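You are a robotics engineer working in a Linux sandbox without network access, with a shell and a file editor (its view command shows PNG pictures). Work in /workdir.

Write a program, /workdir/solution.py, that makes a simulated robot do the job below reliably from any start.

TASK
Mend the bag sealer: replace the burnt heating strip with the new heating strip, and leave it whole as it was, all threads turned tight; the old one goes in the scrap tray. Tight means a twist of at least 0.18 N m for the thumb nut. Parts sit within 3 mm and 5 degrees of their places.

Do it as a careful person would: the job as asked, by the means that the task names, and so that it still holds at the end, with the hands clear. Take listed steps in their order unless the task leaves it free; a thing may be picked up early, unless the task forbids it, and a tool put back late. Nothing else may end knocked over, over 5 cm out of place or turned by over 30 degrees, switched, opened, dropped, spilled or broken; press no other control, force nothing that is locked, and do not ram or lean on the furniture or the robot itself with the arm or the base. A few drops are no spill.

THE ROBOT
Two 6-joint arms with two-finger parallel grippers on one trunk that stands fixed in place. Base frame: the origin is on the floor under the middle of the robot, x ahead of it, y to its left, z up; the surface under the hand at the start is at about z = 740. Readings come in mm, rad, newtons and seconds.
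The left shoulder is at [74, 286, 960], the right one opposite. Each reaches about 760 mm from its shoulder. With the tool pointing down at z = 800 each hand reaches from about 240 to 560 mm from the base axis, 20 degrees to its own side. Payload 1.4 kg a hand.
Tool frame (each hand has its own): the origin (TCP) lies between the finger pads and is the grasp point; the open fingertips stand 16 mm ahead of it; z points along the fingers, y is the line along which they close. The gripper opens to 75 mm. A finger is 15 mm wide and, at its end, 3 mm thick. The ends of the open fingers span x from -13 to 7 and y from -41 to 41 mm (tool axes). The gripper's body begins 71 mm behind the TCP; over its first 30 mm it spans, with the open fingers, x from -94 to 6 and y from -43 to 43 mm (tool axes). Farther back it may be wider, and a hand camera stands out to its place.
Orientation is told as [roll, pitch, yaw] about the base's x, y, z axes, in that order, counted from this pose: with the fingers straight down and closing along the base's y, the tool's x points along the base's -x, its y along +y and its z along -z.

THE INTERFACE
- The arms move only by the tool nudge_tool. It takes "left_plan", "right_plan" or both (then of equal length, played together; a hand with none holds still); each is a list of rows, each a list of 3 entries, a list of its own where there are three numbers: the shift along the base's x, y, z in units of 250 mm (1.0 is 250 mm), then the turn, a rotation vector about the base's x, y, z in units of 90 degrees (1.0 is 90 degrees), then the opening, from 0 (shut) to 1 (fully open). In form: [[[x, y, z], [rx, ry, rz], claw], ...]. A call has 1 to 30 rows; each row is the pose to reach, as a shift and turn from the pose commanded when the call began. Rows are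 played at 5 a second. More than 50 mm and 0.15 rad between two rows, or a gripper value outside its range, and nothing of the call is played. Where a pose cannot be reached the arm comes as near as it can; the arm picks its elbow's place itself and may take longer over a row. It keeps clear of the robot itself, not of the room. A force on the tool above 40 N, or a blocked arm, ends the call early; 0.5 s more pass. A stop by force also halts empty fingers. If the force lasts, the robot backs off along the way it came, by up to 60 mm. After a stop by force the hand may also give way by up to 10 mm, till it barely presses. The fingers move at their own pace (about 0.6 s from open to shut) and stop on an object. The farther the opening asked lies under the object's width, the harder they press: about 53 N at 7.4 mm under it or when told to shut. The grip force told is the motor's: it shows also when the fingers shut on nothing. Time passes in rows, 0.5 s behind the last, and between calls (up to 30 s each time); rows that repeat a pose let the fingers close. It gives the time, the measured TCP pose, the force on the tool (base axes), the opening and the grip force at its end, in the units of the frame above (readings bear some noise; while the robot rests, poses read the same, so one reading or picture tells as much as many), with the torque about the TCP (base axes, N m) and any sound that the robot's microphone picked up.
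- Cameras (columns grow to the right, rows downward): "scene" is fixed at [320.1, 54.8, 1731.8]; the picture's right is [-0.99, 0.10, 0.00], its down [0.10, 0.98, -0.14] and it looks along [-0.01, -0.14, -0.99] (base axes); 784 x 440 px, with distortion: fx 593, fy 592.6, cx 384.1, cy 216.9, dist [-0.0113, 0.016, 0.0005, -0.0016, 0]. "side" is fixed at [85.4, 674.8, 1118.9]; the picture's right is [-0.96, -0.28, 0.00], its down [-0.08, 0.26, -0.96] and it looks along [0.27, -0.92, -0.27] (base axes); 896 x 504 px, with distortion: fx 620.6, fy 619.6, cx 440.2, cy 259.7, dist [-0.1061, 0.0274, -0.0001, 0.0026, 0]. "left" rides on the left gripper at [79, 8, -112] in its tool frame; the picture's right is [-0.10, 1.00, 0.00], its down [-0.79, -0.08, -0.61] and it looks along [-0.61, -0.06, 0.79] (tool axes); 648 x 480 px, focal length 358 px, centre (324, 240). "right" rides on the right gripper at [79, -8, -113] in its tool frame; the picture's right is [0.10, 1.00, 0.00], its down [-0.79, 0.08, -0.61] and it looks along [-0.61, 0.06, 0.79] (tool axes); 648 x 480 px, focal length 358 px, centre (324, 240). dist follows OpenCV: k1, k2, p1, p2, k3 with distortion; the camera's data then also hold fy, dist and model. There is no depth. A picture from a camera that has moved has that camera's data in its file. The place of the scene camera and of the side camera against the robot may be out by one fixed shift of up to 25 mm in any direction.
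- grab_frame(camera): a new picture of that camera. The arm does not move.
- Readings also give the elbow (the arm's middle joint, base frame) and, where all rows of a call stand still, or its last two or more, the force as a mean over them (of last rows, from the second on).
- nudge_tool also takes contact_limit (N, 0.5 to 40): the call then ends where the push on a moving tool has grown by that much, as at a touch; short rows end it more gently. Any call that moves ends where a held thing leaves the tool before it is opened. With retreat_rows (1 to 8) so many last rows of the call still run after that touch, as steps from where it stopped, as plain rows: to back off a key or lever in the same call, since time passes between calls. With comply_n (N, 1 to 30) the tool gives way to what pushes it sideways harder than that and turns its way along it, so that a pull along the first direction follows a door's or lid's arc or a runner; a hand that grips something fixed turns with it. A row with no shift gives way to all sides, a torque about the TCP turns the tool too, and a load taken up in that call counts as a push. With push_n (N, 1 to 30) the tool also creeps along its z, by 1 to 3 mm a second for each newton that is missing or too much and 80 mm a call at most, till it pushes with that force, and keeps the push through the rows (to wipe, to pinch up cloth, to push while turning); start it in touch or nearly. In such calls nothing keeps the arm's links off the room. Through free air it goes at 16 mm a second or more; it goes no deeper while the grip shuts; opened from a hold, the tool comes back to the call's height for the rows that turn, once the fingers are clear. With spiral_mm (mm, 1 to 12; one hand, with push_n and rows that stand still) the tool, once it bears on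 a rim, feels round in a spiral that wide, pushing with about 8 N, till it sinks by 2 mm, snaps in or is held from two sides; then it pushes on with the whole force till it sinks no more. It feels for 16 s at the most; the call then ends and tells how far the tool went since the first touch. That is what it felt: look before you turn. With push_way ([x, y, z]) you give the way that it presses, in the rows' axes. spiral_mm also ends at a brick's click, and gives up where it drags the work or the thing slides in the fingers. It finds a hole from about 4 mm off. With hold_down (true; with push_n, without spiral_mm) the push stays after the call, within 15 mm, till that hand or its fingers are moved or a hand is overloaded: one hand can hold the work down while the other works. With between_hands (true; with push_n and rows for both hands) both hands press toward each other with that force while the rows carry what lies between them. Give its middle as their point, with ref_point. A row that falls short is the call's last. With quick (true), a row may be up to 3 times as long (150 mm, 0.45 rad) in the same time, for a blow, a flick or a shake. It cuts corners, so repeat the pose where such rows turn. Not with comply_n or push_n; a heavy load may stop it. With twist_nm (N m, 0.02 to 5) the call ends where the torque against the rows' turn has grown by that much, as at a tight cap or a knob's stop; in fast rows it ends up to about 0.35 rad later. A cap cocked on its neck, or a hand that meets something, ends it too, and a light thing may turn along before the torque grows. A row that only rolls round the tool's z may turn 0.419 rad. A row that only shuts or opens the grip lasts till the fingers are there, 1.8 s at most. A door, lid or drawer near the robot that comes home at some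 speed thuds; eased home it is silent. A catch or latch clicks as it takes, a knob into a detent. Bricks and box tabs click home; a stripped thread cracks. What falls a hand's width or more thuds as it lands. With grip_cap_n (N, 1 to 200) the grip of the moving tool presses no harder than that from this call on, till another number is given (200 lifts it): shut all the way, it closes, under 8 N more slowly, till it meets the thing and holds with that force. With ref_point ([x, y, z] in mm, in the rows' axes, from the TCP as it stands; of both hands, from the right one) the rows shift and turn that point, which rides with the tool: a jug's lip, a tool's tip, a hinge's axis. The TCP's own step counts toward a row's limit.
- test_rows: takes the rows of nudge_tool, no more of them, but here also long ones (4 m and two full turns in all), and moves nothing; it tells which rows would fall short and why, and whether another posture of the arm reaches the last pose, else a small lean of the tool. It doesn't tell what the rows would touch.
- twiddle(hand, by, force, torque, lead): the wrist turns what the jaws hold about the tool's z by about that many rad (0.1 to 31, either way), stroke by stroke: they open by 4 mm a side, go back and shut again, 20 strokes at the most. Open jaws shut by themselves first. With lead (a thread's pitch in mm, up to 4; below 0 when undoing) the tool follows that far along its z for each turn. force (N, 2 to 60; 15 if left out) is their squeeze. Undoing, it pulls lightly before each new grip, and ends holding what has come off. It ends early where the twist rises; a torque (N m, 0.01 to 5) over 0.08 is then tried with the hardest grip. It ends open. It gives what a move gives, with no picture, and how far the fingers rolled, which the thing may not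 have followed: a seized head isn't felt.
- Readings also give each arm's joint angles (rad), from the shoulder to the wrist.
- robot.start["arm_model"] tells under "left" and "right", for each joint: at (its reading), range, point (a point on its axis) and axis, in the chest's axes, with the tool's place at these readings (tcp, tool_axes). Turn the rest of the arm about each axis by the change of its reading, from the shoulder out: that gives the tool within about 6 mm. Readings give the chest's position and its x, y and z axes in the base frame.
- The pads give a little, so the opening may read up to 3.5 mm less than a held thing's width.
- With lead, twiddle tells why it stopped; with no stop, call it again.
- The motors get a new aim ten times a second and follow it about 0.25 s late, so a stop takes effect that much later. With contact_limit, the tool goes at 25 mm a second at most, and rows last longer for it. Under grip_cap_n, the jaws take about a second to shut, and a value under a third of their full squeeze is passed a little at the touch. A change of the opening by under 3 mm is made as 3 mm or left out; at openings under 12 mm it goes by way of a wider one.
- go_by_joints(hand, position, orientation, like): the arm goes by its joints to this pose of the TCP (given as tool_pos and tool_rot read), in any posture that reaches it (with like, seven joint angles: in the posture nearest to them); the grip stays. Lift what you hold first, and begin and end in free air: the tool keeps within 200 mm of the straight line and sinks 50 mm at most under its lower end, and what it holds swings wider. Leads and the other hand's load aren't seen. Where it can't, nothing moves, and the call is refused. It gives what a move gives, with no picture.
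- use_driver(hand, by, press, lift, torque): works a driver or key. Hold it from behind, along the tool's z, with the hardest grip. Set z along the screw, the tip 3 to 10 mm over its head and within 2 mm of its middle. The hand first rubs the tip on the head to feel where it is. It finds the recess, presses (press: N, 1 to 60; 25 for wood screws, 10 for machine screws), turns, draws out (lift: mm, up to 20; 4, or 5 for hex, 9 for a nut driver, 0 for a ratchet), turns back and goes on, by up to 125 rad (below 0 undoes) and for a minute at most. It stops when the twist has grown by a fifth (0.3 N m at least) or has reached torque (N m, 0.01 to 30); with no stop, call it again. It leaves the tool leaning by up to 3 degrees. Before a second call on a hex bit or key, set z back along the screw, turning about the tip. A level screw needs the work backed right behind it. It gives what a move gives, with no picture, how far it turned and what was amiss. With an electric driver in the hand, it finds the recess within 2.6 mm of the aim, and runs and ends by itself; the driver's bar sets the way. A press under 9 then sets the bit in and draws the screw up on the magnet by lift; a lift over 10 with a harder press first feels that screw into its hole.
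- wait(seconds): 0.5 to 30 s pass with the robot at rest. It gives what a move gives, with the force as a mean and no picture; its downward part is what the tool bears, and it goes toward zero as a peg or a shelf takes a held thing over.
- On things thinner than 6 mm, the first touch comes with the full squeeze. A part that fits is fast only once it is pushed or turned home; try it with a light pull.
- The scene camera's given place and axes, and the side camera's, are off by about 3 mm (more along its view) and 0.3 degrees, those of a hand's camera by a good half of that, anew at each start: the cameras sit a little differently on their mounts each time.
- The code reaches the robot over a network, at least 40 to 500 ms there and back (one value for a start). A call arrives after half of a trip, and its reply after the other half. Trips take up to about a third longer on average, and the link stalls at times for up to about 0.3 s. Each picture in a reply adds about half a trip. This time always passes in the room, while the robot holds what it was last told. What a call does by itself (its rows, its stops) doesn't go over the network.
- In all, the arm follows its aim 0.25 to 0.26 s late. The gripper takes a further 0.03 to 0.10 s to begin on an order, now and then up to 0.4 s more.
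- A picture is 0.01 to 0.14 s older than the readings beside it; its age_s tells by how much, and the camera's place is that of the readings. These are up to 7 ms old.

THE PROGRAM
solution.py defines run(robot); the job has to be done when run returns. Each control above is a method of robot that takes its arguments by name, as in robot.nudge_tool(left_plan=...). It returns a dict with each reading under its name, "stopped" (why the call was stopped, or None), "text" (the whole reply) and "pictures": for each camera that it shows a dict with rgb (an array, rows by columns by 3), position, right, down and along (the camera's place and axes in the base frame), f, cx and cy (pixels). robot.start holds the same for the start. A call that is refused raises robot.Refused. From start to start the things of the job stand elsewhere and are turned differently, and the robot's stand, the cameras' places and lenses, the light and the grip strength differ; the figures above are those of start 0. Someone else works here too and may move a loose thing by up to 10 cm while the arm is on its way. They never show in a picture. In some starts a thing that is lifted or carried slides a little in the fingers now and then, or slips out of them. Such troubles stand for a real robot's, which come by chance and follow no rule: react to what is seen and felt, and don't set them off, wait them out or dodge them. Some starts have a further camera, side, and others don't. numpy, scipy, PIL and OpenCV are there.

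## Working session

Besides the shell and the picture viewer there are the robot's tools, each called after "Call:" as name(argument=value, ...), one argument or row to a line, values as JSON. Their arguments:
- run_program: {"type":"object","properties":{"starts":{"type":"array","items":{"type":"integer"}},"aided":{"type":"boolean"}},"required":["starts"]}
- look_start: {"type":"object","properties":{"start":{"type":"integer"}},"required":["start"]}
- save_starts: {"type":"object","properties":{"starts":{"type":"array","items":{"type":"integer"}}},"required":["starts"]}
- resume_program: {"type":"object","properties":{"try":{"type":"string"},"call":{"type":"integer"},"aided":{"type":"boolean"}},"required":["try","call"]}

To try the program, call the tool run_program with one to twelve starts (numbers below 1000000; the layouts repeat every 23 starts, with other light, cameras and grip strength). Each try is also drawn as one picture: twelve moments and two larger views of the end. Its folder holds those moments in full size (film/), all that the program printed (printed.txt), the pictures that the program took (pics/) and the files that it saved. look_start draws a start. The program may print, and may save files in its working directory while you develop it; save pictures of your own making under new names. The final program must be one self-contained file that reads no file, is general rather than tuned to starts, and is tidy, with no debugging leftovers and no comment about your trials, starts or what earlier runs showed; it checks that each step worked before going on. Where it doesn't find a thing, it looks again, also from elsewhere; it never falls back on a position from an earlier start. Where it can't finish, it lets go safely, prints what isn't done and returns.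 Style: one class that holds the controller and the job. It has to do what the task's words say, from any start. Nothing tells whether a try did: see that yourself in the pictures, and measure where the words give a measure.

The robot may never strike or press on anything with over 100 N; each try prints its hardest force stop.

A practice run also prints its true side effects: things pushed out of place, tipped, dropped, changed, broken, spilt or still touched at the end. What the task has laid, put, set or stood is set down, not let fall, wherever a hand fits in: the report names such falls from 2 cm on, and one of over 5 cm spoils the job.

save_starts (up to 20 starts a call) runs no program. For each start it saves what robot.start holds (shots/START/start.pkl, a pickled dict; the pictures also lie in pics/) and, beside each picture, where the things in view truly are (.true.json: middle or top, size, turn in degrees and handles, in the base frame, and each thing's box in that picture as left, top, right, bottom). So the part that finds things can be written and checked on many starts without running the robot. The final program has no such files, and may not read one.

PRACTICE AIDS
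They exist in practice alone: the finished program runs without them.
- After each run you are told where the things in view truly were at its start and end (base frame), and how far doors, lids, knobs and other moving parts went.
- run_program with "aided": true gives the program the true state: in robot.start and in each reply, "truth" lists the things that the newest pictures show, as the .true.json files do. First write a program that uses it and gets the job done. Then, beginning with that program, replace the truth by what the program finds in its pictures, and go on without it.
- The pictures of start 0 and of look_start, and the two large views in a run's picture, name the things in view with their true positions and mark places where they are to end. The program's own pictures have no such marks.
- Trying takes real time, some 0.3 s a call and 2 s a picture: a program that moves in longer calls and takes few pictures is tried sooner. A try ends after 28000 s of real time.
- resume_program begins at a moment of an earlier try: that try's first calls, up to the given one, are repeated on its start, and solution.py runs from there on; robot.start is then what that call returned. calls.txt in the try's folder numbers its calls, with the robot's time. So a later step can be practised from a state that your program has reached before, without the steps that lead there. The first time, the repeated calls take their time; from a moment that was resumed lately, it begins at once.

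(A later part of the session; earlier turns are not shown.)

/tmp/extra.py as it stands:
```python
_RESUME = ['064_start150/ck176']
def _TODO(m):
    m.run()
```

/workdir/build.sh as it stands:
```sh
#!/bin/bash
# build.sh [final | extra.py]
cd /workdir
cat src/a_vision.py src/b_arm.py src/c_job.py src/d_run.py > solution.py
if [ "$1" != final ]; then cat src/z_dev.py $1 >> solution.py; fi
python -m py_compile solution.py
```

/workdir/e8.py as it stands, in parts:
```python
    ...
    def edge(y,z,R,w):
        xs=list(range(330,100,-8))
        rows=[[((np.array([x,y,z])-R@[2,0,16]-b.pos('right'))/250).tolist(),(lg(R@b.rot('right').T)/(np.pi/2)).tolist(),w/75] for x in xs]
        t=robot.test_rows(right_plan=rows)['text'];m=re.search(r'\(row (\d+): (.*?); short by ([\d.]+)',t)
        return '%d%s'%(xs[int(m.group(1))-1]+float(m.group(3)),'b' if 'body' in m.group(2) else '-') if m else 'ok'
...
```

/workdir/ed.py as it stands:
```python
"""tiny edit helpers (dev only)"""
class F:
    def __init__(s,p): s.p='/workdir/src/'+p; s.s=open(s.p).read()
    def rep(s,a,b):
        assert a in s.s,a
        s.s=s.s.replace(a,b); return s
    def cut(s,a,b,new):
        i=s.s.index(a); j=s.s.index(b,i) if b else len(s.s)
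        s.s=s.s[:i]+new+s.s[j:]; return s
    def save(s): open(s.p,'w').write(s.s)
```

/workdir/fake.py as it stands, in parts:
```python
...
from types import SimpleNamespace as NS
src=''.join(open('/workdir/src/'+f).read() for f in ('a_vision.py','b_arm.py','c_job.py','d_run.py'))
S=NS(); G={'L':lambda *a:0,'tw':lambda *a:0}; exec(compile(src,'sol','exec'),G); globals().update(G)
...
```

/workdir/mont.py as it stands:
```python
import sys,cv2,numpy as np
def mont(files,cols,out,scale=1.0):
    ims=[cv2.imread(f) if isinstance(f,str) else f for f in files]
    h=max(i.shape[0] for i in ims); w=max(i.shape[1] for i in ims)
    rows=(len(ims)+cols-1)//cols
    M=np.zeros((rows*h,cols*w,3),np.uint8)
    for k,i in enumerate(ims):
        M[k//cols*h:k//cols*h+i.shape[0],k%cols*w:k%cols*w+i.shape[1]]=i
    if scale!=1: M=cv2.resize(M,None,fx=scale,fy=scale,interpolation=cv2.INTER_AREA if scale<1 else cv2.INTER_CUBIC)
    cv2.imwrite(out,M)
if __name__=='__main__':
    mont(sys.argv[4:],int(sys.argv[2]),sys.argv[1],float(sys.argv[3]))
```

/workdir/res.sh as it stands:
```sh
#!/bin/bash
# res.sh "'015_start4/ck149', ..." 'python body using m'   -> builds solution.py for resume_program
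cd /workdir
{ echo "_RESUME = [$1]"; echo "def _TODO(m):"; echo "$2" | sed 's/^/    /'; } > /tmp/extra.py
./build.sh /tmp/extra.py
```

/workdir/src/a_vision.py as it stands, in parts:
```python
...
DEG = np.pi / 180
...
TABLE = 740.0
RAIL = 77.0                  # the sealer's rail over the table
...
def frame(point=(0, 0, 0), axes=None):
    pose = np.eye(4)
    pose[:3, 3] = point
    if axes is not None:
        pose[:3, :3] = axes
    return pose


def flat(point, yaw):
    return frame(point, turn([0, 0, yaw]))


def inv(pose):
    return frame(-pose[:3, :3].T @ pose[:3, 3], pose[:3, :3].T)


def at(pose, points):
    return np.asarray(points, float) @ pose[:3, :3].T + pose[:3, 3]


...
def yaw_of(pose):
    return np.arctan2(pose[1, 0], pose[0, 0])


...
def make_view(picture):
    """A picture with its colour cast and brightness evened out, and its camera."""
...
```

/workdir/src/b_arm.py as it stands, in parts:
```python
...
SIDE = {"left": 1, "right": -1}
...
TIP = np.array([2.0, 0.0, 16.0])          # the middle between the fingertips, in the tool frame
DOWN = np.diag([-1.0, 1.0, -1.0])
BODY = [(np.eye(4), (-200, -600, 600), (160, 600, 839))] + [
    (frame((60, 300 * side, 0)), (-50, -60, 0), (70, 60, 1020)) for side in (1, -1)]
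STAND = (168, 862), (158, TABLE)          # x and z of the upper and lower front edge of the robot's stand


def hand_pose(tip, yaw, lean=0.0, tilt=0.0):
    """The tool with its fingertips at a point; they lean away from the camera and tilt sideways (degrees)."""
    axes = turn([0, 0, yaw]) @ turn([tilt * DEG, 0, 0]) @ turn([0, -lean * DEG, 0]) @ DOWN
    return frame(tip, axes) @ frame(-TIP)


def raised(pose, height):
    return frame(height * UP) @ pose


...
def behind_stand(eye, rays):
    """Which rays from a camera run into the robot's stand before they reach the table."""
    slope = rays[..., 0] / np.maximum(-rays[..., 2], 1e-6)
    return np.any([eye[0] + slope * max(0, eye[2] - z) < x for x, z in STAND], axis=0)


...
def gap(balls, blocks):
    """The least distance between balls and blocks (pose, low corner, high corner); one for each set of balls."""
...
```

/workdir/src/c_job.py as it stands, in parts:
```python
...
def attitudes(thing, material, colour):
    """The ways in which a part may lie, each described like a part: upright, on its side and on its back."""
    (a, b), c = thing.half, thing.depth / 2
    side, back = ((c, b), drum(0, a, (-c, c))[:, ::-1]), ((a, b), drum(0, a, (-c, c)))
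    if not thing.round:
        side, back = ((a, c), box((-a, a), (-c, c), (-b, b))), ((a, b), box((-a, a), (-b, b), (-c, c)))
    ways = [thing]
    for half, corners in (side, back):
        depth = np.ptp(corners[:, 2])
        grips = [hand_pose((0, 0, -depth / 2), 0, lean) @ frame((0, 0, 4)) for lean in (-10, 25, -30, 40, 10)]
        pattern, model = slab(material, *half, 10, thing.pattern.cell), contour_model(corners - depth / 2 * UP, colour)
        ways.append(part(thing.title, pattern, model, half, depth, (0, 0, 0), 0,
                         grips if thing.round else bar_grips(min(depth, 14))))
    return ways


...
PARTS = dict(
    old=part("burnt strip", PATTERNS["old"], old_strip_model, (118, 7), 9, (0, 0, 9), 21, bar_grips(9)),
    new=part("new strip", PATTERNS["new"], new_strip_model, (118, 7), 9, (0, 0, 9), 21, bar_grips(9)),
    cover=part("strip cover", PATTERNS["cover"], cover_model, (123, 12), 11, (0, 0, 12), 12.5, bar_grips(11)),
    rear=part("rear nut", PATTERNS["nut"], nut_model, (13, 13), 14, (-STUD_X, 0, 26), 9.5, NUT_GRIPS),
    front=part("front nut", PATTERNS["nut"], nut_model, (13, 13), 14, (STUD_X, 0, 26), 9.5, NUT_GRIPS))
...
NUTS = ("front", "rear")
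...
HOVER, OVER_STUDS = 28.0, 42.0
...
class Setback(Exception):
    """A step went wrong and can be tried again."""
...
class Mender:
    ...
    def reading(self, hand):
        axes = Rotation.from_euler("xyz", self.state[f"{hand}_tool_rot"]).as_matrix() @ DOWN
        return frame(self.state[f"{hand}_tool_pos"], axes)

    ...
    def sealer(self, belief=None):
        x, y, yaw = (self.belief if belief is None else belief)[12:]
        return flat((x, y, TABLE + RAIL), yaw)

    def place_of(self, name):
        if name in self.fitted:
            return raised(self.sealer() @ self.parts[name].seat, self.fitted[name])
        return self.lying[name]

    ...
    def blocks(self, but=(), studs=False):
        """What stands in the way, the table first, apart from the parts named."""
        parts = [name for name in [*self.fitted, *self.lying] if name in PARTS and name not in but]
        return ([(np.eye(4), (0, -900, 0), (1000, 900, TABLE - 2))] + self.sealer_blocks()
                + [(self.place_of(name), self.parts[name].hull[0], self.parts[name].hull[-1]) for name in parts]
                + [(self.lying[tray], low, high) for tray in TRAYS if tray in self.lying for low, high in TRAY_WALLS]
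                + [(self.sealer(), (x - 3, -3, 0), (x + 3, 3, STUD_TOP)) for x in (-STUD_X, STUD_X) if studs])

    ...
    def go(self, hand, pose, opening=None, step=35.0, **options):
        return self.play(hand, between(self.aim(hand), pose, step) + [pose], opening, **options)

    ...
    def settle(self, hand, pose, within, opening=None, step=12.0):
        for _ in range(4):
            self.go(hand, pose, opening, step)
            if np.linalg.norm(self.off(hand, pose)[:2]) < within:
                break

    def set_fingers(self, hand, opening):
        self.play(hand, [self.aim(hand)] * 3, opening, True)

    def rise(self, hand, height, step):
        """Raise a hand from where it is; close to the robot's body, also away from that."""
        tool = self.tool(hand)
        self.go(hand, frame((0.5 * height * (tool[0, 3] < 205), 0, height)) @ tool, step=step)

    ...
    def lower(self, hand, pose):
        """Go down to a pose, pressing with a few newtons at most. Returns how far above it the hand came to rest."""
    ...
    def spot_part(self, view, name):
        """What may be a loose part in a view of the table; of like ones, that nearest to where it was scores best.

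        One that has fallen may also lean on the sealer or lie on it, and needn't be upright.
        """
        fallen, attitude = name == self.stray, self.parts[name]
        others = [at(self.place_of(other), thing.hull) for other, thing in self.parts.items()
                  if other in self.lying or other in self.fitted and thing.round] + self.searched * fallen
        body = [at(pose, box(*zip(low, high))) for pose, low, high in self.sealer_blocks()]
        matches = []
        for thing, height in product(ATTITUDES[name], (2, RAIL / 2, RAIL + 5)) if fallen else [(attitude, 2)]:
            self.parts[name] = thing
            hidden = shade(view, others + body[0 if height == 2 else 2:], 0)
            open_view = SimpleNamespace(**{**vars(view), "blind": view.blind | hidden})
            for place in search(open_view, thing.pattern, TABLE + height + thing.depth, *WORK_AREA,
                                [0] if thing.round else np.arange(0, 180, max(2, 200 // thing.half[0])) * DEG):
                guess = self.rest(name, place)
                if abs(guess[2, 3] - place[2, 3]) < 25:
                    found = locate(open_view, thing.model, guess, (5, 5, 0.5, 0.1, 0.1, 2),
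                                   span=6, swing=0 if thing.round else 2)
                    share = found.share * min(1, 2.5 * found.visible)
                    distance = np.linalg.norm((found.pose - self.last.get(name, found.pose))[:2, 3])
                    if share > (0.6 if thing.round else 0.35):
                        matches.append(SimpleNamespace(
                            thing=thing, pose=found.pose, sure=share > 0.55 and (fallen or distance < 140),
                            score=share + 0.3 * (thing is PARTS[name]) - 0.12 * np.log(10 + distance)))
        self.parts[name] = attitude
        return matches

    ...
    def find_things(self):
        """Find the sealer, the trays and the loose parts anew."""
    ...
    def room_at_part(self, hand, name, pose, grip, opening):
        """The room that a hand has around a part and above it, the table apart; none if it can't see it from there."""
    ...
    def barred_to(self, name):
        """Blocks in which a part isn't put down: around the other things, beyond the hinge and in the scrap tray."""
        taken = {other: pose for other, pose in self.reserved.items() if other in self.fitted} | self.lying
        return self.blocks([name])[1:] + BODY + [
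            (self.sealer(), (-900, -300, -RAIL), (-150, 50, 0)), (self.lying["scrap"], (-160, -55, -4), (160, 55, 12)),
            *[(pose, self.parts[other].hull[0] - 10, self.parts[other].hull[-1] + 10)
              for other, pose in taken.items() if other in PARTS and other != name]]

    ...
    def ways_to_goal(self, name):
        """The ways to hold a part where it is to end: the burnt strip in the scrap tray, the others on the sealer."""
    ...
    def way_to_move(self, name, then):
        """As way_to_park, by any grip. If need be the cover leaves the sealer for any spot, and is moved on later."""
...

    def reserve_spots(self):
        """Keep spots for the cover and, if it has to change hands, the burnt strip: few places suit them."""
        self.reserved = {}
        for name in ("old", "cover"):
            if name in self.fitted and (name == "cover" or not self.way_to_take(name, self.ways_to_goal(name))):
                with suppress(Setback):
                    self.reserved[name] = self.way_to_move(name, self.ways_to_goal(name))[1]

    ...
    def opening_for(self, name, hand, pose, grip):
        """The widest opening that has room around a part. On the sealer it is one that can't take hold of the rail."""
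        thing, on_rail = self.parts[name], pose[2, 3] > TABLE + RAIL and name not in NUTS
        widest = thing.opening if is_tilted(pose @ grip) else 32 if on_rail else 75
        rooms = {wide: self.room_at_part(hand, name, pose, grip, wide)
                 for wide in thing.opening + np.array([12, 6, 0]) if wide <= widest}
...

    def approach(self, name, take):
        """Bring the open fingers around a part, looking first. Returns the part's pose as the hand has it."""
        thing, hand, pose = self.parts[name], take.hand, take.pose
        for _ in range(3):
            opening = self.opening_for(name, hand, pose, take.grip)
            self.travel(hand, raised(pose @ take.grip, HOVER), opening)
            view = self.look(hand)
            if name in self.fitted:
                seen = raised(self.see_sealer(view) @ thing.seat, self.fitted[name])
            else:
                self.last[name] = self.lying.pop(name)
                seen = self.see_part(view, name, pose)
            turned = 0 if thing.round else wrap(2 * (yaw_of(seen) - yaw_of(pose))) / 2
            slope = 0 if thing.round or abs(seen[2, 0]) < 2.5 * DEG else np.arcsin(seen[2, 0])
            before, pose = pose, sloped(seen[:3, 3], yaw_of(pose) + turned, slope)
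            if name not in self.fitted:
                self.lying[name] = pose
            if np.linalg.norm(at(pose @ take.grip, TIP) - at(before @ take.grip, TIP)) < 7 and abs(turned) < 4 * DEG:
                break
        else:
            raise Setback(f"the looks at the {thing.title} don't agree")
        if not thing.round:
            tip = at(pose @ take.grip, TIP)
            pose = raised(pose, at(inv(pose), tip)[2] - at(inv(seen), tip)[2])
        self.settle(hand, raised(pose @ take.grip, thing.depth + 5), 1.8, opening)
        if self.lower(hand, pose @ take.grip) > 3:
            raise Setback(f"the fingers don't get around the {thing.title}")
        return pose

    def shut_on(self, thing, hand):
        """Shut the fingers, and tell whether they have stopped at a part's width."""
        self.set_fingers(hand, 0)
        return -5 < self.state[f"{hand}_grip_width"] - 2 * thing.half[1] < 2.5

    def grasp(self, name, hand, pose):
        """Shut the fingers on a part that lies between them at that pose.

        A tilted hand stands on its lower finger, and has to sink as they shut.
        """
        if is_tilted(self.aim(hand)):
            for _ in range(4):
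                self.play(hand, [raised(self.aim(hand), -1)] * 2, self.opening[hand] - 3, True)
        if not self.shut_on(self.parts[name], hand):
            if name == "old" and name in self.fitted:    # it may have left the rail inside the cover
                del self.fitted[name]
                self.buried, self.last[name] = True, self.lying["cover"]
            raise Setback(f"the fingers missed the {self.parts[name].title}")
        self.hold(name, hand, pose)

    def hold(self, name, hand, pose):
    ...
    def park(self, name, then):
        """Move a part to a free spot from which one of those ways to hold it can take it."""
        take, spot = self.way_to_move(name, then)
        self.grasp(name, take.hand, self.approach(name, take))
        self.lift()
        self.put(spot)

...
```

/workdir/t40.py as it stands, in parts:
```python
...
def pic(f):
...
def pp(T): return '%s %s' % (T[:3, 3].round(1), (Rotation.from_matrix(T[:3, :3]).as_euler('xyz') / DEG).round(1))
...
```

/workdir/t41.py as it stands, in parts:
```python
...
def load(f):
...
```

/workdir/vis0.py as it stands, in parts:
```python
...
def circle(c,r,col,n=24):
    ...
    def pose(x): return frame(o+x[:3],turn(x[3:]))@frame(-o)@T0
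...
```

```bash
cd /workdir && python3 - <<'EOF'
from ed import F
F('c_job.py').rep('''        One that has fallen may also lean on the sealer or lie on it, and needn't be upright.
        """''','''        One that has fallen may also lean on the sealer or lie on it, and needn't be upright. The rail's
        edges look like the outline of a toppled bar, so a match along them counts half.
        """''').rep('''                    share = found.share * min(1, 2.5 * found.visible)
''','''                    along_rail = height > 2 and abs(found.pose[:3, 0] @ self.sealer()[:3, 1]) < 3 * DEG
                    share = found.share * min(1, 2.5 * found.visible)
                    share /= 2 if along_rail and name not in NUTS and thing is not PARTS[name] else 1
''').rep('''                self.buried, self.last[name] = True, self.lying["cover"]
''','''                self.buried, self.last[name] = True, self.lying["cover"]
            elif self.parts[name] is not PARTS[name] and self.state[f"{hand}_grip_width"] < 3:
                self.searched.append(at(pose, self.parts[name].hull))
''').save()
EOF
python3 t40.py | head -9
cat > /tmp/body.py <<'EOF'
m.sent = {h: m.reading(h) for h in SIDE}
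name='new'; pose=m.lying[name]
for hand in SIDE:
  for x in (0,-40,40):
    for tilt in (20,24,28,32,36,40,45):
      for lean in (0,20):
        r=[]
        for k in (0,1):
            for sd in (1,-1):
                way=pose@flat((0,0,0),np.pi*k); g=hand_pose((x,0,0),0,lean,sd*tilt)
                r.append(m.room_at_part(hand,name,way,g,0))
        if max(r)>0: print(hand,x,tilt,lean,np.round(r))
EOF
cat > t43.py <<'EOF'
from t41 import *
m=load('runs/073_start216/ck41.pkl'); print(pp(m.lying['new']))
exec(open('/tmp/body.py').read().split('\n',1)[1])
EOF
python3 t43.py
```

```text
167_scene 1 [326.7  -5.6 764. ] [-0.   0.  87.8] False 0.03 share 0.55
167_scene 1 [315.9  -4.8 764. ] [-0.  -0.  87.9] False -0.05 share 0.48
167_scene 1 [476.5 -68.2 764. ] [ 0.  0. 76.] False -0.14 share 0.43
167_scene 1 [423.4 -62.2 838.9] [-0.   0.  76.1] False -0.03 share 0.46
167_scene 2 [320.6  -4.8 750.9] [ 0.  -0.  87.8] True 0.28 share 0.81
167_scene 2 [318.2 -76.  750.9] [ 0.  0. 88.] False -0.02 share 0.51
182_scene 1 [326.7  -5.5 764. ] [-0.   0.  87.8] True 0.04 share 0.56
182_scene 1 [315.9  -4.7 764. ] [-0.  -0.  87.9] False -0.02 share 0.51
182_scene 1 [476.5 -68.5 764. ] [-0.  0. 76.] False -0.17 share 0.39
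[ 168.6 -146.4  749. ] [ 0.  -0.  88.8]
left 0 24 20 [-129.  -50.  -50.   27.]
left 0 28 20 [-119.  -50.  -50.   24.]
left 0 32 20 [-108.  -50.  -50.   21.]
left 0 36 20 [-100.  -50.  -50.   17.]
left 0 40 20 [-106.  -50.  -50.   14.]
left 0 45 20 [-115.  -50.  -50.   10.]
left -40 24 0 [-145.  -50.  -50.   28.]
left -40 24 20 [-134.  -50.  -50.   27.]
left -40 28 0 [-138.  -50.  -50.   25.]
left -40 28 20 [-124.  -50.  -50.   24.]
left -40 32 0 [-130.  -50.  -50.   22.]
left -40 32 20 [-113.  -50.  -50.   21.]
left -40 36 20 [-103.  -50.  -50.   18.]
left -40 40 20 [-104.  -50.  -50.   14.]
left -40 45 20 [-113.  -50.  -50.   10.]
left 40 28 20 [-112.  -50.  -50.   23.]
left 40 32 20 [-102.  -50.  -50.   20.]
left 40 36 20 [-91. -50. -50.  17.]
left 40 40 20 [-85. -50. -50.  14.]
right 0 24 0 [ 28. -50. -50. -21.]
right 0 28 0 [ 25. -50. -50. -13.]
right 0 28 20 [ 24. -50. -50. -47.]
right 0 32 0 [ 21. -50. -50.  -5.]
right 0 32 20 [ 20. -50. -50. -37.]
right 0 36 0 [ 18. -50. -50.  18.]
right 0 36 20 [ 17. -50. -50. -28.]
right 0 40 0 [ 14. -50. -50.  14.]
right 0 40 20 [ 14. -50. -50. -17.]
right 0 45 0 [ 10. -50. -50.  10.]
right 0 45 20 [ 10. -50. -50.  -6.]
right -40 24 0 [ 28. -50. -50. -50.]
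right -40 28 0 [ 24. -50. -50. -41.]
right -40 28 20 [ 23. -50. -50. -64.]
right -40 32 0 [ 21. -50. -50. -32.]
right -40 32 20 [ 20. -50. -50. -54.]
right -40 36 0 [ 18. -50. -50. -22.]
right -40 36 20 [ 17. -50. -50. -43.]
right -40 40 0 [ 14. -50. -50. -14.]
right -40 40 20 [ 13. -50. -50. -33.]
right -40 45 0 [ 10. -50. -50.  -4.]
right -40 45 20 [  9. -50. -50. -20.]
right 40 20 0 [ 32. -50. -50.  -3.]
right 40 24 0 [ 28. -50. -50.  28.]
right 40 24 20 [ 27. -50. -50. -36.]
right 40 28 0 [ 25. -50. -50.  24.]
right 40 28 20 [ 24. -50. -50. -26.]
right 40 32 0 [ 22. -50. -50.  21.]
right 40 32 20 [ 21. -50. -50. -16.]
right 40 36 0 [ 18. -50. -50.  18.]
right 40 36 20 [ 17. -50. -50.  -7.]
right 40 40 0 [ 15. -50. -50.  14.]
right 40 40 20 [ 14. -50. -50.  14.]
right 40 45 0 [ 10. -50. -50.  10.]
right 40 45 20 [ 10. -50. -50.   9.]
```

```bash
cd /workdir && ./res.sh "'073_start216/ck41'" "m.sent = {h: m.reading(h) for h in SIDE}
name='new'; hand='right'; pose=m.lying[name]
grip=[g for g in (hand_pose((0,0,0),0,0,s*26) for s in (1,-1)) if m.room_at_part(hand,name,pose,g,0)>3][0]
m.set_fingers(hand,0)
m.travel(hand, raised(pose@grip,HOVER))
seen=m.see_part(m.look(hand),name,pose); print('seen',pp(seen))
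tool=frame(seen[:3,3]-pose[:3,3])@pose@grip
m.settle(hand, raised(tool,8),1.8)
m.go(hand, raised(tool,-10), step=4.0, touching=True)
print('pressed', at(m.tool(hand),TIP))
m.look(hand)
m.go(hand, frame((24,0,-10))@tool, step=3.0, touching=True)
print('dragged', at(m.tool(hand),TIP))
m.look(hand)
m.rise(hand,HOVER,6.0)
m.look(hand)
m.go_home(); m.look_down()"
```

```text
(no output)
```

Call:
resume_program(
  try="073_start216",
  call=41,
)

```text
start 216: the program ran to its end; ended at 66 s after 3 calls; force stops 0; side effects: none; picture: runs/074_start216/film.png
truly, at the start (base frame, mm): bag sealer middle [434.0, -133.0, 803.0], turned -99.0 degrees; new heating strip middle [178.0, -143.0, 744.0], turned 90.0 degrees; strip cover middle [443.0, -106.0, 823.0], turned -99.0 degrees; thumb nut middle [460.0, 0.0, 836.0], turned -99.0 degrees; thumb nut middle [425.0, -213.0, 836.0], turned -99.0 degrees; scrap tray top [326.0, 144.0, 744.0], turned -178.0 degrees; spares tray middle [271.0, -161.0, 748.0], turned -92.0 degrees; sealer arm middle [394.0, -405.0, 958.0], turned to 140.0 degrees (shut 0.0, open 140.0); scrap tray middle [326.0, 144.0, 748.0], turned -178.0 degrees; bag sealer leaflet middle [676.0, -97.0, 873.0], turned -81.0 degrees
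truly, at the end (base frame, mm): bag sealer middle [434.0, -133.0, 803.0], turned -99.0 degrees; new heating strip middle [166.0, -148.0, 744.0], turned 89.0 degrees; strip cover middle [443.0, -106.0, 823.0], turned -99.0 degrees; thumb nut middle [460.0, 0.0, 836.0], turned -99.0 degrees; thumb nut middle [425.0, -213.0, 836.0], turned -99.0 degrees; scrap tray top [326.0, 144.0, 744.0], turned -178.0 degrees; spares tray middle [271.0, -161.0, 748.0], turned -92.0 degrees; scrap tray middle [326.0, 144.0, 748.0], turned -178.0 degrees; sealer arm middle [394.0, -405.0, 958.0], turned to 140.0 degrees (shut 0.0, open 140.0)
truly, parts that move: sealer arm turns from 0 (shut) to 140 (open) degrees: 140 at the start, 140 to 140 on the way, 140 at the end
resume 073_start216/ck41.pkl 6.1
EXC Setback("the new strip isn't where it was")
cpu 2
```

```bash
cd /workdir && cut -c1-200 runs/074_start216/log.txt | head; python3 mont.py v/m.png 2 0.8 runs/074_start216/fit001.jpg runs/074_start216/fit002.jpg
```

```text
  62.1 #42   nudge r n3 d[ 0. -0.  0.] r[ 0.  0. -0.]  -> [236.6, -338.6, 992.3] F[-0.5, 0.1, 0.6] M[0.03, 0.0, 0.01] w0.0 40N 
  65.5 #43   nudge r n14 d[ -62.7  192.9 -199. ] r[21.7 19.1 86.1]  -> [170.5, -144.1, 793.4] F[0.3, -0.3, -0.4] M[-0.03, 0.04, 0.01] w0.0 40N 
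  65.5 #44   locate 1 new_strip_model span 8 share 0.46 vis 0.2 chg [-0.36  2.    3.06  0.15 -0.16  0.46] sd [15.    0.69  1.62  0.59  0.58  0.28]
  65.5 #44   locate 2 new_strip_model span 30 share 0.41 vis 0.04 chg [-0.07 12.64  0.16 -0.   -0.    0.29] sd [15.    1.27  2.49  0.6   0.6   0.46]
Traceback (most recent call last):
  File "solution.py", line 2020, in run
    try: (_TODO or Mender.run)(m)
         ~~~~~~~~~~~~~~~~~~~~~^^^
  File "solution.py", line 2070, in _TODO
    seen=m.see_part(m.look(hand),name,pose); print('seen',pp(seen))
```

View /workdir/v/m.png

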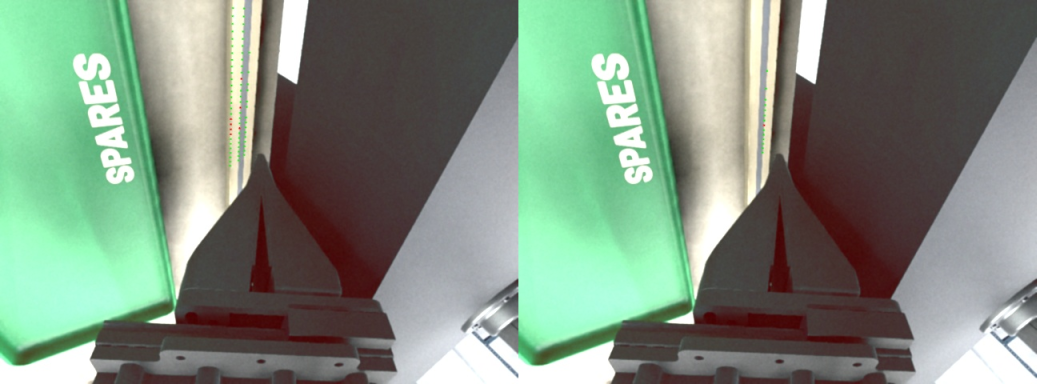

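```bash
cd /workdir && ./res.sh "'073_start216/ck41'" "m.sent = {h: m.reading(h) for h in SIDE}
name='new'; hand='right'; pose=m.lying[name]
grip=[g for g in (hand_pose((-73,0,0),0,0,s*26) for s in (1,-1)) if m.room_at_part(hand,name,pose,g,0)>3][0]
m.opening_for=lambda *a:0.5
pose=m.approach(name,SimpleNamespace(hand=hand,grip=grip,pose=pose)); print('seen',pp(pose))
tool=pose@grip
m.go(hand, raised(tool,-10), step=4.0, touching=True)
print('pressed', at(m.tool(hand),TIP))
m.look(hand)
m.go(hand, frame((24,0,-10))@tool, step=3.0, touching=True)
print('dragged', at(m.tool(hand),TIP))
m.look(hand)
m.rise(hand,HOVER,6.0)
m.look(hand)
m.go_home(); m.look_down()"
```

```text
(no output)
```

Call:
resume_program(
  try="073_start216",
  call=41,
)

```text
start 216: the program ran to its end; ended at 61 s after 0 calls; force stops 0; side effects: none; picture: runs/075_start216/film.png
truly, at the start (base frame, mm): bag sealer middle [434.0, -133.0, 803.0], turned -99.0 degrees; new heating strip middle [178.0, -143.0, 744.0], turned 90.0 degrees; strip cover middle [443.0, -106.0, 823.0], turned -99.0 degrees; thumb nut middle [460.0, 0.0, 836.0], turned -99.0 degrees; thumb nut middle [425.0, -213.0, 836.0], turned -99.0 degrees; scrap tray top [326.0, 144.0, 744.0], turned -178.0 degrees; spares tray middle [271.0, -161.0, 748.0], turned -92.0 degrees; sealer arm middle [394.0, -405.0, 958.0], turned to 140.0 degrees (shut 0.0, open 140.0); scrap tray middle [326.0, 144.0, 748.0], turned -178.0 degrees; bag sealer leaflet middle [676.0, -97.0, 873.0], turned -81.0 degrees
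truly, at the end (base frame, mm): bag sealer middle [434.0, -133.0, 803.0], turned -99.0 degrees; new heating strip middle [166.0, -148.0, 744.0], turned 89.0 degrees; strip cover middle [443.0, -106.0, 823.0], turned -99.0 degrees; thumb nut middle [460.0, 0.0, 836.0], turned -99.0 degrees; thumb nut middle [425.0, -213.0, 836.0], turned -99.0 degrees; scrap tray top [326.0, 144.0, 744.0], turned -178.0 degrees; sealer arm middle [394.0, -405.0, 958.0], turned to 140.0 degrees (shut 0.0, open 140.0); spares tray middle [271.0, -161.0, 748.0], turned -92.0 degrees; scrap tray middle [326.0, 144.0, 748.0], turned -178.0 degrees
truly, parts that move: sealer arm turns from 0 (shut) to 140 (open) degrees: 140 at the start, 140 to 140 on the way, 140 at the end
resume 073_start216/ck41.pkl 5.8
EXC IndexError('list index out of range')
cpu 0
```

```bash
cd /workdir && cat > t43.py <<'EOF'
from t41 import *
m=load('runs/073_start216/ck41.pkl'); name='new'
for X in (178,168,163,158):
  pose=m.lying[name].copy(); pose[0,3]=X; print('X',X)
  for hand in SIDE:
    for x in (-73,):
      for tilt in (20,24,28,32,36,40):
        for lean in (0,20):
          r=[]
          for k in (0,1):
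            for sd in (1,-1):
                way=pose@flat((0,0,0),np.pi*k); g=hand_pose((x,0,0),0,lean,sd*tilt)
                r.append(m.room_at_part(hand,name,way,g,0))
          if max(r)>0: print(' ',hand[0],tilt,lean,np.argmax(r),round(max(r)),end=';')
    print()
EOF
python3 t43.py
```

```text
X 178
  l 20 0 3 27;  l 20 20 3 26;  l 24 0 3 24;  l 24 20 3 23;  l 28 0 3 21;  l 28 20 3 20;  l 32 0 3 18;  l 32 20 3 16;  l 36 0 3 15;  l 36 20 3 13;  l 40 20 3 10;
  r 20 0 0 25;  r 20 20 0 24;  r 24 0 0 23;  r 24 20 0 21;  r 28 0 0 20;  r 28 20 0 19;  r 32 0 0 17;  r 32 20 0 16;  r 36 0 0 14;  r 36 20 0 13;  r 40 0 0 11;  r 40 20 0 10;
X 168
  l 24 0 3 29;  l 24 20 3 28;  l 28 0 3 26;  l 28 20 3 25;  l 32 0 3 22;  l 32 20 3 22;  l 36 0 3 19;  l 36 20 3 18;  l 40 0 3 15;  l 40 20 3 15;
  r 28 20 0 23;  r 32 0 0 21;  r 32 20 0 20;  r 36 0 0 18;  r 36 20 0 17;  r 40 0 0 14;  r 40 20 0 13;
X 163


X 158
```

```bash
cd /workdir && ./res.sh "'073_start216/ck41'" "m.sent = {h: m.reading(h) for h in SIDE}
name='new'; hand='right'; pose=m.lying[name]
grip=[g for g in (hand_pose((-73,0,0),0,20,s*30) for s in (1,-1)) if m.room_at_part(hand,name,pose,g,0)>3][0]
m.opening_for=lambda *a:0.5
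pose=m.approach(name,SimpleNamespace(hand=hand,grip=grip,pose=pose)); print('seen',pp(pose))
tool=pose@grip
m.go(hand, raised(tool,-10), step=4.0, touching=True)
print('pressed', at(m.tool(hand),TIP))
m.look(hand)
m.go(hand, frame((24,0,-10))@tool, step=3.0, touching=True)
print('dragged', at(m.tool(hand),TIP))
m.look(hand)
m.rise(hand,HOVER,6.0)
m.look(hand)
m.go_home(); m.look_down()"
```

```text
(no output)
```

Call:
resume_program(
  try="073_start216",
  call=41,
)

```text
start 216: the program ran to its end; ended at 64 s after 1 calls; force stops 0; side effects: none; picture: runs/076_start216/film.png
truly, at the start (base frame, mm): bag sealer middle [434.0, -133.0, 803.0], turned -99.0 degrees; new heating strip middle [178.0, -143.0, 744.0], turned 90.0 degrees; strip cover middle [443.0, -106.0, 823.0], turned -99.0 degrees; thumb nut middle [460.0, 0.0, 836.0], turned -99.0 degrees; thumb nut middle [425.0, -213.0, 836.0], turned -99.0 degrees; scrap tray top [326.0, 144.0, 744.0], turned -178.0 degrees; spares tray middle [271.0, -161.0, 748.0], turned -92.0 degrees; sealer arm middle [394.0, -405.0, 958.0], turned to 140.0 degrees (shut 0.0, open 140.0); scrap tray middle [326.0, 144.0, 748.0], turned -178.0 degrees; bag sealer leaflet middle [676.0, -97.0, 873.0], turned -81.0 degrees
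truly, at the end (base frame, mm): bag sealer middle [434.0, -133.0, 803.0], turned -99.0 degrees; new heating strip middle [166.0, -148.0, 744.0], turned 89.0 degrees; strip cover middle [443.0, -106.0, 823.0], turned -99.0 degrees; thumb nut middle [460.0, 0.0, 836.0], turned -99.0 degrees; thumb nut middle [425.0, -213.0, 836.0], turned -99.0 degrees; scrap tray top [326.0, 144.0, 744.0], turned -178.0 degrees; spares tray middle [271.0, -161.0, 748.0], turned -92.0 degrees; sealer arm middle [394.0, -405.0, 958.0], turned to 140.0 degrees (shut 0.0, open 140.0); scrap tray middle [326.0, 144.0, 748.0], turned -178.0 degrees
truly, parts that move: sealer arm turns from 0 (shut) to 140 (open) degrees: 140 at the start, 140 to 140 on the way, 140 at the end
resume 073_start216/ck41.pkl 5.8
EXC Setback('the right arm was stopped on its way')
cpu 1
```

```bash
cd /workdir && cut -c1-600 runs/076_start216/log.txt | head -5
```

```text
  60.6 #41 > approach new
  64.4 #42   nudge r n18 d[ -63.4  116.5 -199.4] r[39.3  5.6 78.9]  -> [172.9, -223.8, 873.4] F[0.6, -0.1, 0.4] M[-0.03, 0.02, 0.0] w0.0 40N ["right hand out of reach, approached as far as the arm can: row 15 (row 15: the arm would meet the robot's body; short by 23.0 mm and 0.0 rad)"]
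  64.4 #42 !! SETBACK approach the right arm was stopped on its way
Traceback (most recent call last):
  File "solution.py", line 2020, in run
```

```bash
cd /workdir && ./res.sh "'073_start216/ck41'" "m.sent = {h: m.reading(h) for h in SIDE}
name='new'; hand='left'; pose=m.lying[name]@flat((0,0,0),np.pi)
grip=[g for g in (hand_pose((-73,0,0),0,0,s*28) for s in (1,-1)) if m.room_at_part(hand,name,pose,g,0)>3][0]
m.opening_for=lambda *a:0.5
pose=m.approach(name,SimpleNamespace(hand=hand,grip=grip,pose=pose)); print('seen',pp(pose))
tool=pose@grip
m.go(hand, raised(tool,-10), step=4.0, touching=True)
print('pressed', at(m.tool(hand),TIP))
m.look(hand)
m.go(hand, frame((24,0,-10))@tool, step=3.0, touching=True)
print('dragged', at(m.tool(hand),TIP))
m.look(hand)
m.rise(hand,HOVER,6.0)
m.look(hand)
m.go_home(); m.look_down()"
```

```text
(no output)
```

Call:
resume_program(
  try="073_start216",
  call=41,
)

```text
start 216: the program ran to its end; ended at 84 s after 14 calls; force stops 0; side effects: none; picture: runs/077_start216/film.png
truly, at the start (base frame, mm): bag sealer middle [434.0, -133.0, 803.0], turned -99.0 degrees; new heating strip middle [178.0, -143.0, 744.0], turned 90.0 degrees; strip cover middle [443.0, -106.0, 823.0], turned -99.0 degrees; thumb nut middle [460.0, 0.0, 836.0], turned -99.0 degrees; thumb nut middle [425.0, -213.0, 836.0], turned -99.0 degrees; scrap tray top [326.0, 144.0, 744.0], turned -178.0 degrees; spares tray middle [271.0, -161.0, 748.0], turned -92.0 degrees; sealer arm middle [394.0, -405.0, 958.0], turned to 140.0 degrees (shut 0.0, open 140.0); scrap tray middle [326.0, 144.0, 748.0], turned -178.0 degrees; bag sealer leaflet middle [676.0, -97.0, 873.0], turned -81.0 degrees
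truly, at the end (base frame, mm): bag sealer middle [434.0, -133.0, 803.0], turned -99.0 degrees; new heating strip middle [173.0, -147.0, 744.0], turned 86.0 degrees; strip cover middle [443.0, -106.0, 823.0], turned -99.0 degrees; thumb nut middle [460.0, 0.0, 836.0], turned -99.0 degrees; thumb nut middle [425.0, -213.0, 836.0], turned -99.0 degrees; scrap tray top [326.0, 144.0, 744.0], turned -178.0 degrees; sealer arm middle [394.0, -405.0, 958.0], turned to 140.0 degrees (shut 0.0, open 140.0); spares tray middle [271.0, -161.0, 748.0], turned -92.0 degrees; scrap tray middle [326.0, 144.0, 748.0], turned -178.0 degrees
truly, parts that move: sealer arm turns from 0 (shut) to 140 (open) degrees: 140 at the start, 140 to 140 on the way, 140 at the end
resume 073_start216/ck41.pkl 5.8
seen [ 166.4 -145.6  751. ] [  0.    0.  -91.1]
pressed [166.95685019 -74.48270393 749.75090091]
dragged [180.07527098 -73.04136597 749.83485755]
cpu 2
```

```bash
cd /workdir && cut -c1-200 runs/077_start216/log.txt | head -15; P=runs/077_start216/pics; python3 mont.py v/m.png 4 0.6 $(ls $P/*left.png | tail -4)
```

```text
  60.6 #41 > approach new
  62.3 #42   nudge l n3 d[-0. -0. -0.] r[-0. -0. -0.]  -> [233.4, 393.9, 991.6] F[0.5, 0.0, 1.1] M[-0.01, 0.02, -0.02] w0.0 40N 
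  68.4 #43   nudge l n22 d[ -44.4 -382.8 -190.6] r[ -27.9   15.8 -132.5]  -> [189.7, 12.3, 799.3] F[-1.0, 1.7, 0.1] M[0.01, 0.02, 0.0] w0.0 40N 
  69.8 #44   nudge l n4 d[-15.8 -89.3  -4.6] r[ 6.6  2.  20.7]  -> [175.1, -77.1, 796.3] F[-0.2, -0.2, -0.1] M[0.01, -0.02, 0.02] w0.0 39N 
  69.8 #45   locate 1 new_strip_model span 8 share 0.91 vis 0.22 chg [-0.74 -2.31  1.97 -0.03 -0.02  0.08] sd [0.26 0.44 0.9  0.57 0.58 0.31]
  71.3 #46   nudge l n3 d[ -3.5   0.9 -13.6] r[-0.1 -0.1 -0.2]  -> [170.4, -76.9, 782.2] F[-0.7, 0.2, 0.0] M[0.02, 0.0, -0.04] w0.0 40N 
  73.0 #47   nudge l n5 d[  0.6   0.3 -13.7] r[-0.3 -0.1 -0.1] {'contact_limit': 15} -> [171.2, -77.6, 769.4] F[-0.6, 0.4, 0.7] M[0.03, 0.01, 0.0] w0.0 39N 
  74.4 #48   nudge l n4 d[  0.  -0. -10.] r[-0. -0.  0.]  -> [170.7, -78.0, 767.5] F[0.4, -0.6, 3.3] M[0.03, 0.0, 0.01] w0.0 39N 
  77.0 #50   nudge l n9 d[24.1 -0.2 -0.1] r[-0.1 -0.1  0. ]  -> [184.5, -76.9, 767.4] F[-2.1, 0.6, 2.1] M[-0.03, 0.03, 0.02] w0.0 39N 
  79.5 #52   nudge l n8 d[ 2.8 -0.5 36.7] r[0.3 1.7 0.4]  -> [195.6, -75.9, 791.6] F[0.7, -0.6, -0.2] M[0.0, 0.0, -0.02] w0.0 40N 
  83.8 #54   nudge l n17 d[ 36.7 471.5 197.5] r[ 28.9 -19.1 110.3]  -> [232.8, 395.7, 989.2] F[0.6, -0.5, 0.1] M[0.03, 0.01, 0.0] w0.0 39N 
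```

View /workdir/v/m.png

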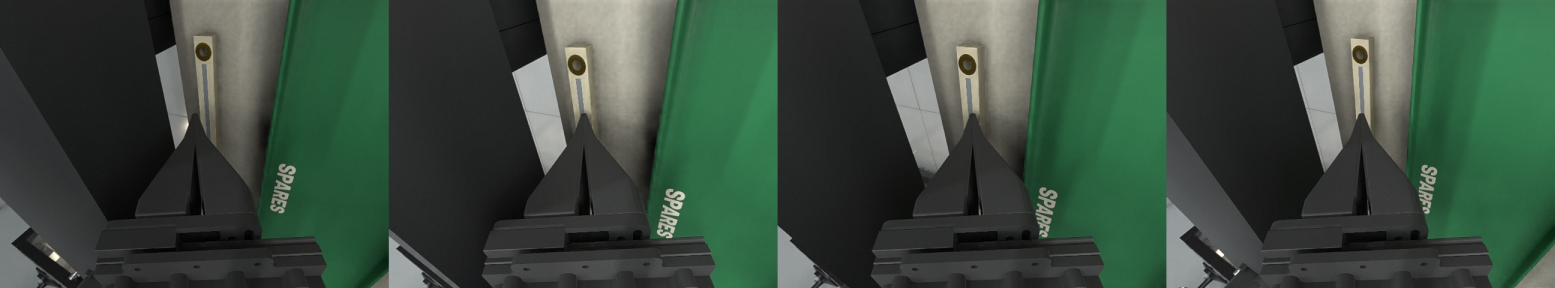

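```bash
cd /workdir && cat > t43.py <<'EOF'
from t41 import *
m=load('runs/073_start216/ck41.pkl'); name='new'; p0=m.lying[name].copy(); print(pp(m.lying['spares']))
m.tries=0
for X in range(170,206,3):
  pose=p0.copy(); pose[0,3]=X; m.lying[name]=pose
  b=m.parts[name].balls.copy(); b[:,:3]=at(pose,b[:,:3])
  try:
    t,spot=m.way_to_move(name,m.ways_to_goal(name)); T=t.pose@t.grip
    print(X,'gap %.0f'%gap(b,m.blocks([name])[1:]),t.hand,'tilt %.0f'%np.degrees(np.arcsin(T[2,1])),'lean %.0f'%np.degrees(np.arcsin(t.grip[0,2])),at(t.grip,TIP).round(),'room %.0f'%m.room_at_part(t.hand,name,t.pose,t.grip,25))
  except Setback as e: print(X,e)
EOF
python3 t43.py
```

```text
[ 276. -160.  744.] [ 0.  0. 88.]
170 no place to put the new strip down
173 no place to put the new strip down
176 gap 37 right tilt 28 lean 0 [-73.   0.  -4.] room 9
179 gap 34 right tilt 24 lean 0 [-73.   0.  -4.] room 8
182 gap 31 right tilt 24 lean 0 [-73.   0.  -4.] room 5
185 gap 28 right tilt 20 lean 0 [-73.   0.  -5.] room 5
188 gap 25 right tilt 20 lean 0 [-73.   0.  -5.] room 3
191 gap 22 right tilt 15 lean 0 [-73.   0.  -5.] room 3
194 gap 19 right tilt 15 lean 0 [-73.   0.  -5.] room 2
197 gap 16 left tilt -10 lean 0 [-73.   0.  -6.] room 4
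200 gap 13 right tilt 10 lean 0 [-73.   0.  -6.] room 3
203 gap 10 left tilt -10 lean 0 [-73.   0.  -6.] room 3
```

```bash
cd /workdir && cat > t44.py <<'EOF'
from t40 import *
import glob
f=sorted(glob.glob('runs/077_start216/pics/*left.png'))[-2][:-4]; p=pic(f); v=make_view(p)
im=p['rgb'][...,::-1].copy(); im=np.clip(im*1.6,0,255).astype('u1')
for (x,z,c) in ((160,839,(0,0,255)),(160,800,(0,255,255)),(160,780,(0,255,0)),(160,760,(255,255,0)),(150,740,(255,0,0)),(140,740,(255,0,255))):
    P=np.array([(x,y,z) for y in np.arange(-200,60,8.)]); c3=at(inv(v.pose),P); c3=c3[c3[:,2]>10]
    for q in c3: cv2.circle(im,(int(p['cx']+p['f']*q[0]/q[2]),int(p['cy']+p['f']*q[1]/q[2])),2,c,-1)
cv2.imwrite('v/m.png',im)
EOF
python3 t44.py
```

```text
(no output)
```

View /workdir/v/m.png

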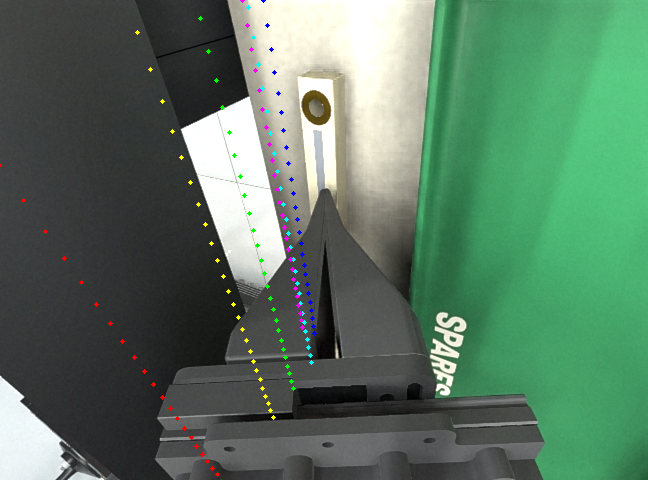

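```bash
cd /workdir && cp -r src src_bak14 && python3 - <<'EOF'
from ed import F
F('b_arm.py').rep('''BODY = [(np.eye(4), (-200, -600, 600), (160, 600, 839))] + [
    (frame((60, 300 * side, 0)), (-50, -60, 0), (70, 60, 1020)) for side in (1, -1)]
STAND = (168, 862), (158, TABLE)          # x and z of the upper and lower front edge of the robot's stand
''','''BODY = [(np.eye(4), (-200, -600, 792), (160, 600, 839))] + [
    (frame((60, 300 * side, 0)), (-50, -60, 0), (70, 60, 1020)) for side in (1, -1)]
STAND = (168, 862), (164, 792), (140, TABLE)    # x and z of the edges of the robot's stand and of the table under it
''').rep('''"""Which rays from a camera run into the robot's stand before they reach the table."""''','''"""Which rays from a camera run into the robot's stand, or pass the table's edge."""''').save()
F('c_job.py').rep('''            (self.sealer(), (-900, -300, -RAIL), (-150, 50, 0)), (self.lying["scrap"], (-160, -55, -4), (160, 55, 12)),
''','''            (np.eye(4), (0, -600, 0), (160, 600, 839)),
            (self.sealer(), (-900, -300, -RAIL), (-150, 50, 0)), (self.lying["scrap"], (-160, -55, -4), (160, 55, 12)),
''').rep('''"""Blocks in which a part isn't put down: around the other things, beyond the hinge and in the scrap tray."""''',
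'''"""Where a part isn't put down: by the other things, under the stand, beyond the hinge, in the scrap tray."""''').rep('''    def reserve_spots(self):
''','''    def way_to_drag(self, name):
        """For a part close along the robot's stand: a take to look from, a grip to press with, and how far to drag."""
        thing, pose, blocks = self.parts[name], self.place_of(name), self.blocks([name])[1:]
        end = frame(at(thing.grips[0], TIP) * (1, 0, 0))
        if pose[0, 3] + abs(pose[0, 0] * end[0, 3]) - thing.half[1] > 182:
            return None
        balls = np.column_stack([at(pose, thing.balls[:, :3]), thing.balls[:, 3]])
        free = next((far for far in range(0, 70, 2) if gap(balls + (far, 0, 0, 0), blocks) < 2), 70) - 19
        hands = sorted(SIDE, key=lambda hand: SIDE[hand] * pose[1, 3], reverse=self.tries > 3)    # the farther first
        for hand, tilt, side, yaw in product(hands, (24, 28, 33, 38, 44), (1, -1), (0, np.pi)):
            way = flat(pose[:3, 3], yaw + (np.pi / 2 if thing.round else yaw_of(pose)))
            press = hand_pose((0, 0, 0), 0, 0, side * tilt)
            fars = list(takewhile(lambda far: all(self.room_at_part(hand, name, frame((far, 0, 0)) @ way, grip, 0) > 2
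                                                  for grip in (press, end @ press)), range(-4, free, 3)))
            if len(fars) > 4:
                return SimpleNamespace(hand=hand, pose=way, grip=end @ press, press=press, far=fars[-1])
        return None

    def reserve_spots(self):
''').rep('''    def approach(self, name, take):
        """Bring the open fingers around a part, looking first. Returns the part's pose as the hand has it."""
        thing, hand, pose = self.parts[name], take.hand, take.pose
        for _ in range(3):
            opening = self.opening_for(name, hand, pose, take.grip)
''','''    def hover_over(self, name, take, shut=False):
        """Bring a hand over a part, till it sees it where it expects it. Returns its pose as the hand has it."""
        thing, hand, pose = self.parts[name], take.hand, take.pose
        for _ in range(3):
            opening = None if shut else self.opening_for(name, hand, pose, take.grip)
''').rep('''        if not thing.round:
            tip = at(pose @ take.grip, TIP)
            pose = raised(pose, at(inv(pose), tip)[2] - at(inv(seen), tip)[2])
        self.settle(hand, raised(pose @ take.grip, thing.depth + 5), 1.8, opening)
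        if self.lower(hand, pose @ take.grip) > 3:
            raise Setback(f"the fingers don't get around the {thing.title}")
        return pose
''','''        tip = at(pose @ take.grip, TIP)
        return pose if thing.round else raised(pose, at(inv(pose), tip)[2] - at(inv(seen), tip)[2])

    def approach(self, name, take):
        """Bring the open fingers around a part, looking first. Returns the part's pose as the hand has it."""
        thing, pose = self.parts[name], self.hover_over(name, take)
        self.settle(take.hand, raised(pose @ take.grip, thing.depth + 5), 1.8)
        if self.lower(take.hand, pose @ take.grip) > 3:
            raise Setback(f"the fingers don't get around the {thing.title}")
        return pose

    def drag_out(self, name):
        """If a part lies too close to the robot's stand for a safe grip, press on its top and drag it out."""
        way = self.tries % 3 < 2 and self.way_to_drag(name)
        if way:
            self.set_fingers(way.hand, 0)
            tool = self.hover_over(name, way, True) @ way.press
            self.go(way.hand, raised(tool, HOVER))
            self.settle(way.hand, raised(tool, 10), 1.8)
            self.go(way.hand, raised(tool, -10), step=4.0, touching=True)
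            self.go(way.hand, frame((way.far + 10, 0, -10)) @ tool, step=3.0, touching=True)
            self.go(way.hand, raised(self.tool(way.hand), 5), touching=True)
            self.rise(way.hand, HOVER, 10.0)
            self.find_things()
''').rep('''        take, spot = self.way_to_move(name, then)
''','''        self.drag_out(name)
        take, spot = self.way_to_move(name, then)
''').save()
EOF
awk 'length>120 {print FILENAME": "FNR}' src/[a-d]*.py
cat > t43.py <<'EOF'
from t41 import *
m=load('runs/073_start216/ck41.pkl'); name='new'; p0=m.lying[name].copy()
m.tries=0
for Y in (-146,-240,-60):
 for X in range(146,196,6):
  pose=p0.copy(); pose[0,3]=X; pose[1,3]=Y; m.lying[name]=pose; t=time.process_time()
  w=m.way_to_drag(name)
  print(Y,X,w and (w.hand,'tilt %.0f'%np.degrees(np.arcsin(w.press[2,1])),w.far,round(yaw_of(w.pose)/DEG)),'%.1f'%(time.process_time()-t))
EOF
python3 t43.py
```

```text
-146 146 None 0.0
-146 152 None 0.0
-146 158 None 0.0
-146 164 ('right', 'tilt 38', 26, 89) 0.1
-146 170 ('right', 'tilt 28', 20, 89) 0.0
-146 176 ('right', 'tilt 24', 14, 89) 0.0
-146 182 ('right', 'tilt 24', 8, 89) 0.0
-146 188 None 0.0
-146 194 None 0.0
-240 146 None 0.0
-240 152 None 0.0
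-240 158 None 0.0
-240 164 ('right', 'tilt -33', 26, -91) 0.1
-240 170 ('right', 'tilt 28', 20, 89) 0.0
-240 176 ('right', 'tilt 24', 14, 89) 0.0
-240 182 ('right', 'tilt 24', 8, 89) 0.0
-240 188 None 0.0
-240 194 None 0.0
-60 146 None 0.0
-60 152 None 0.0
-60 158 None 0.0
-60 164 ('right', 'tilt 33', 29, 89) 0.1
-60 170 ('left', 'tilt -28', 23, -91) 0.0
-60 176 ('left', 'tilt -24', 17, -91) 0.0
-60 182 ('left', 'tilt -24', 11, -91) 0.0
-60 188 None 0.0
-60 194 None 0.0
```

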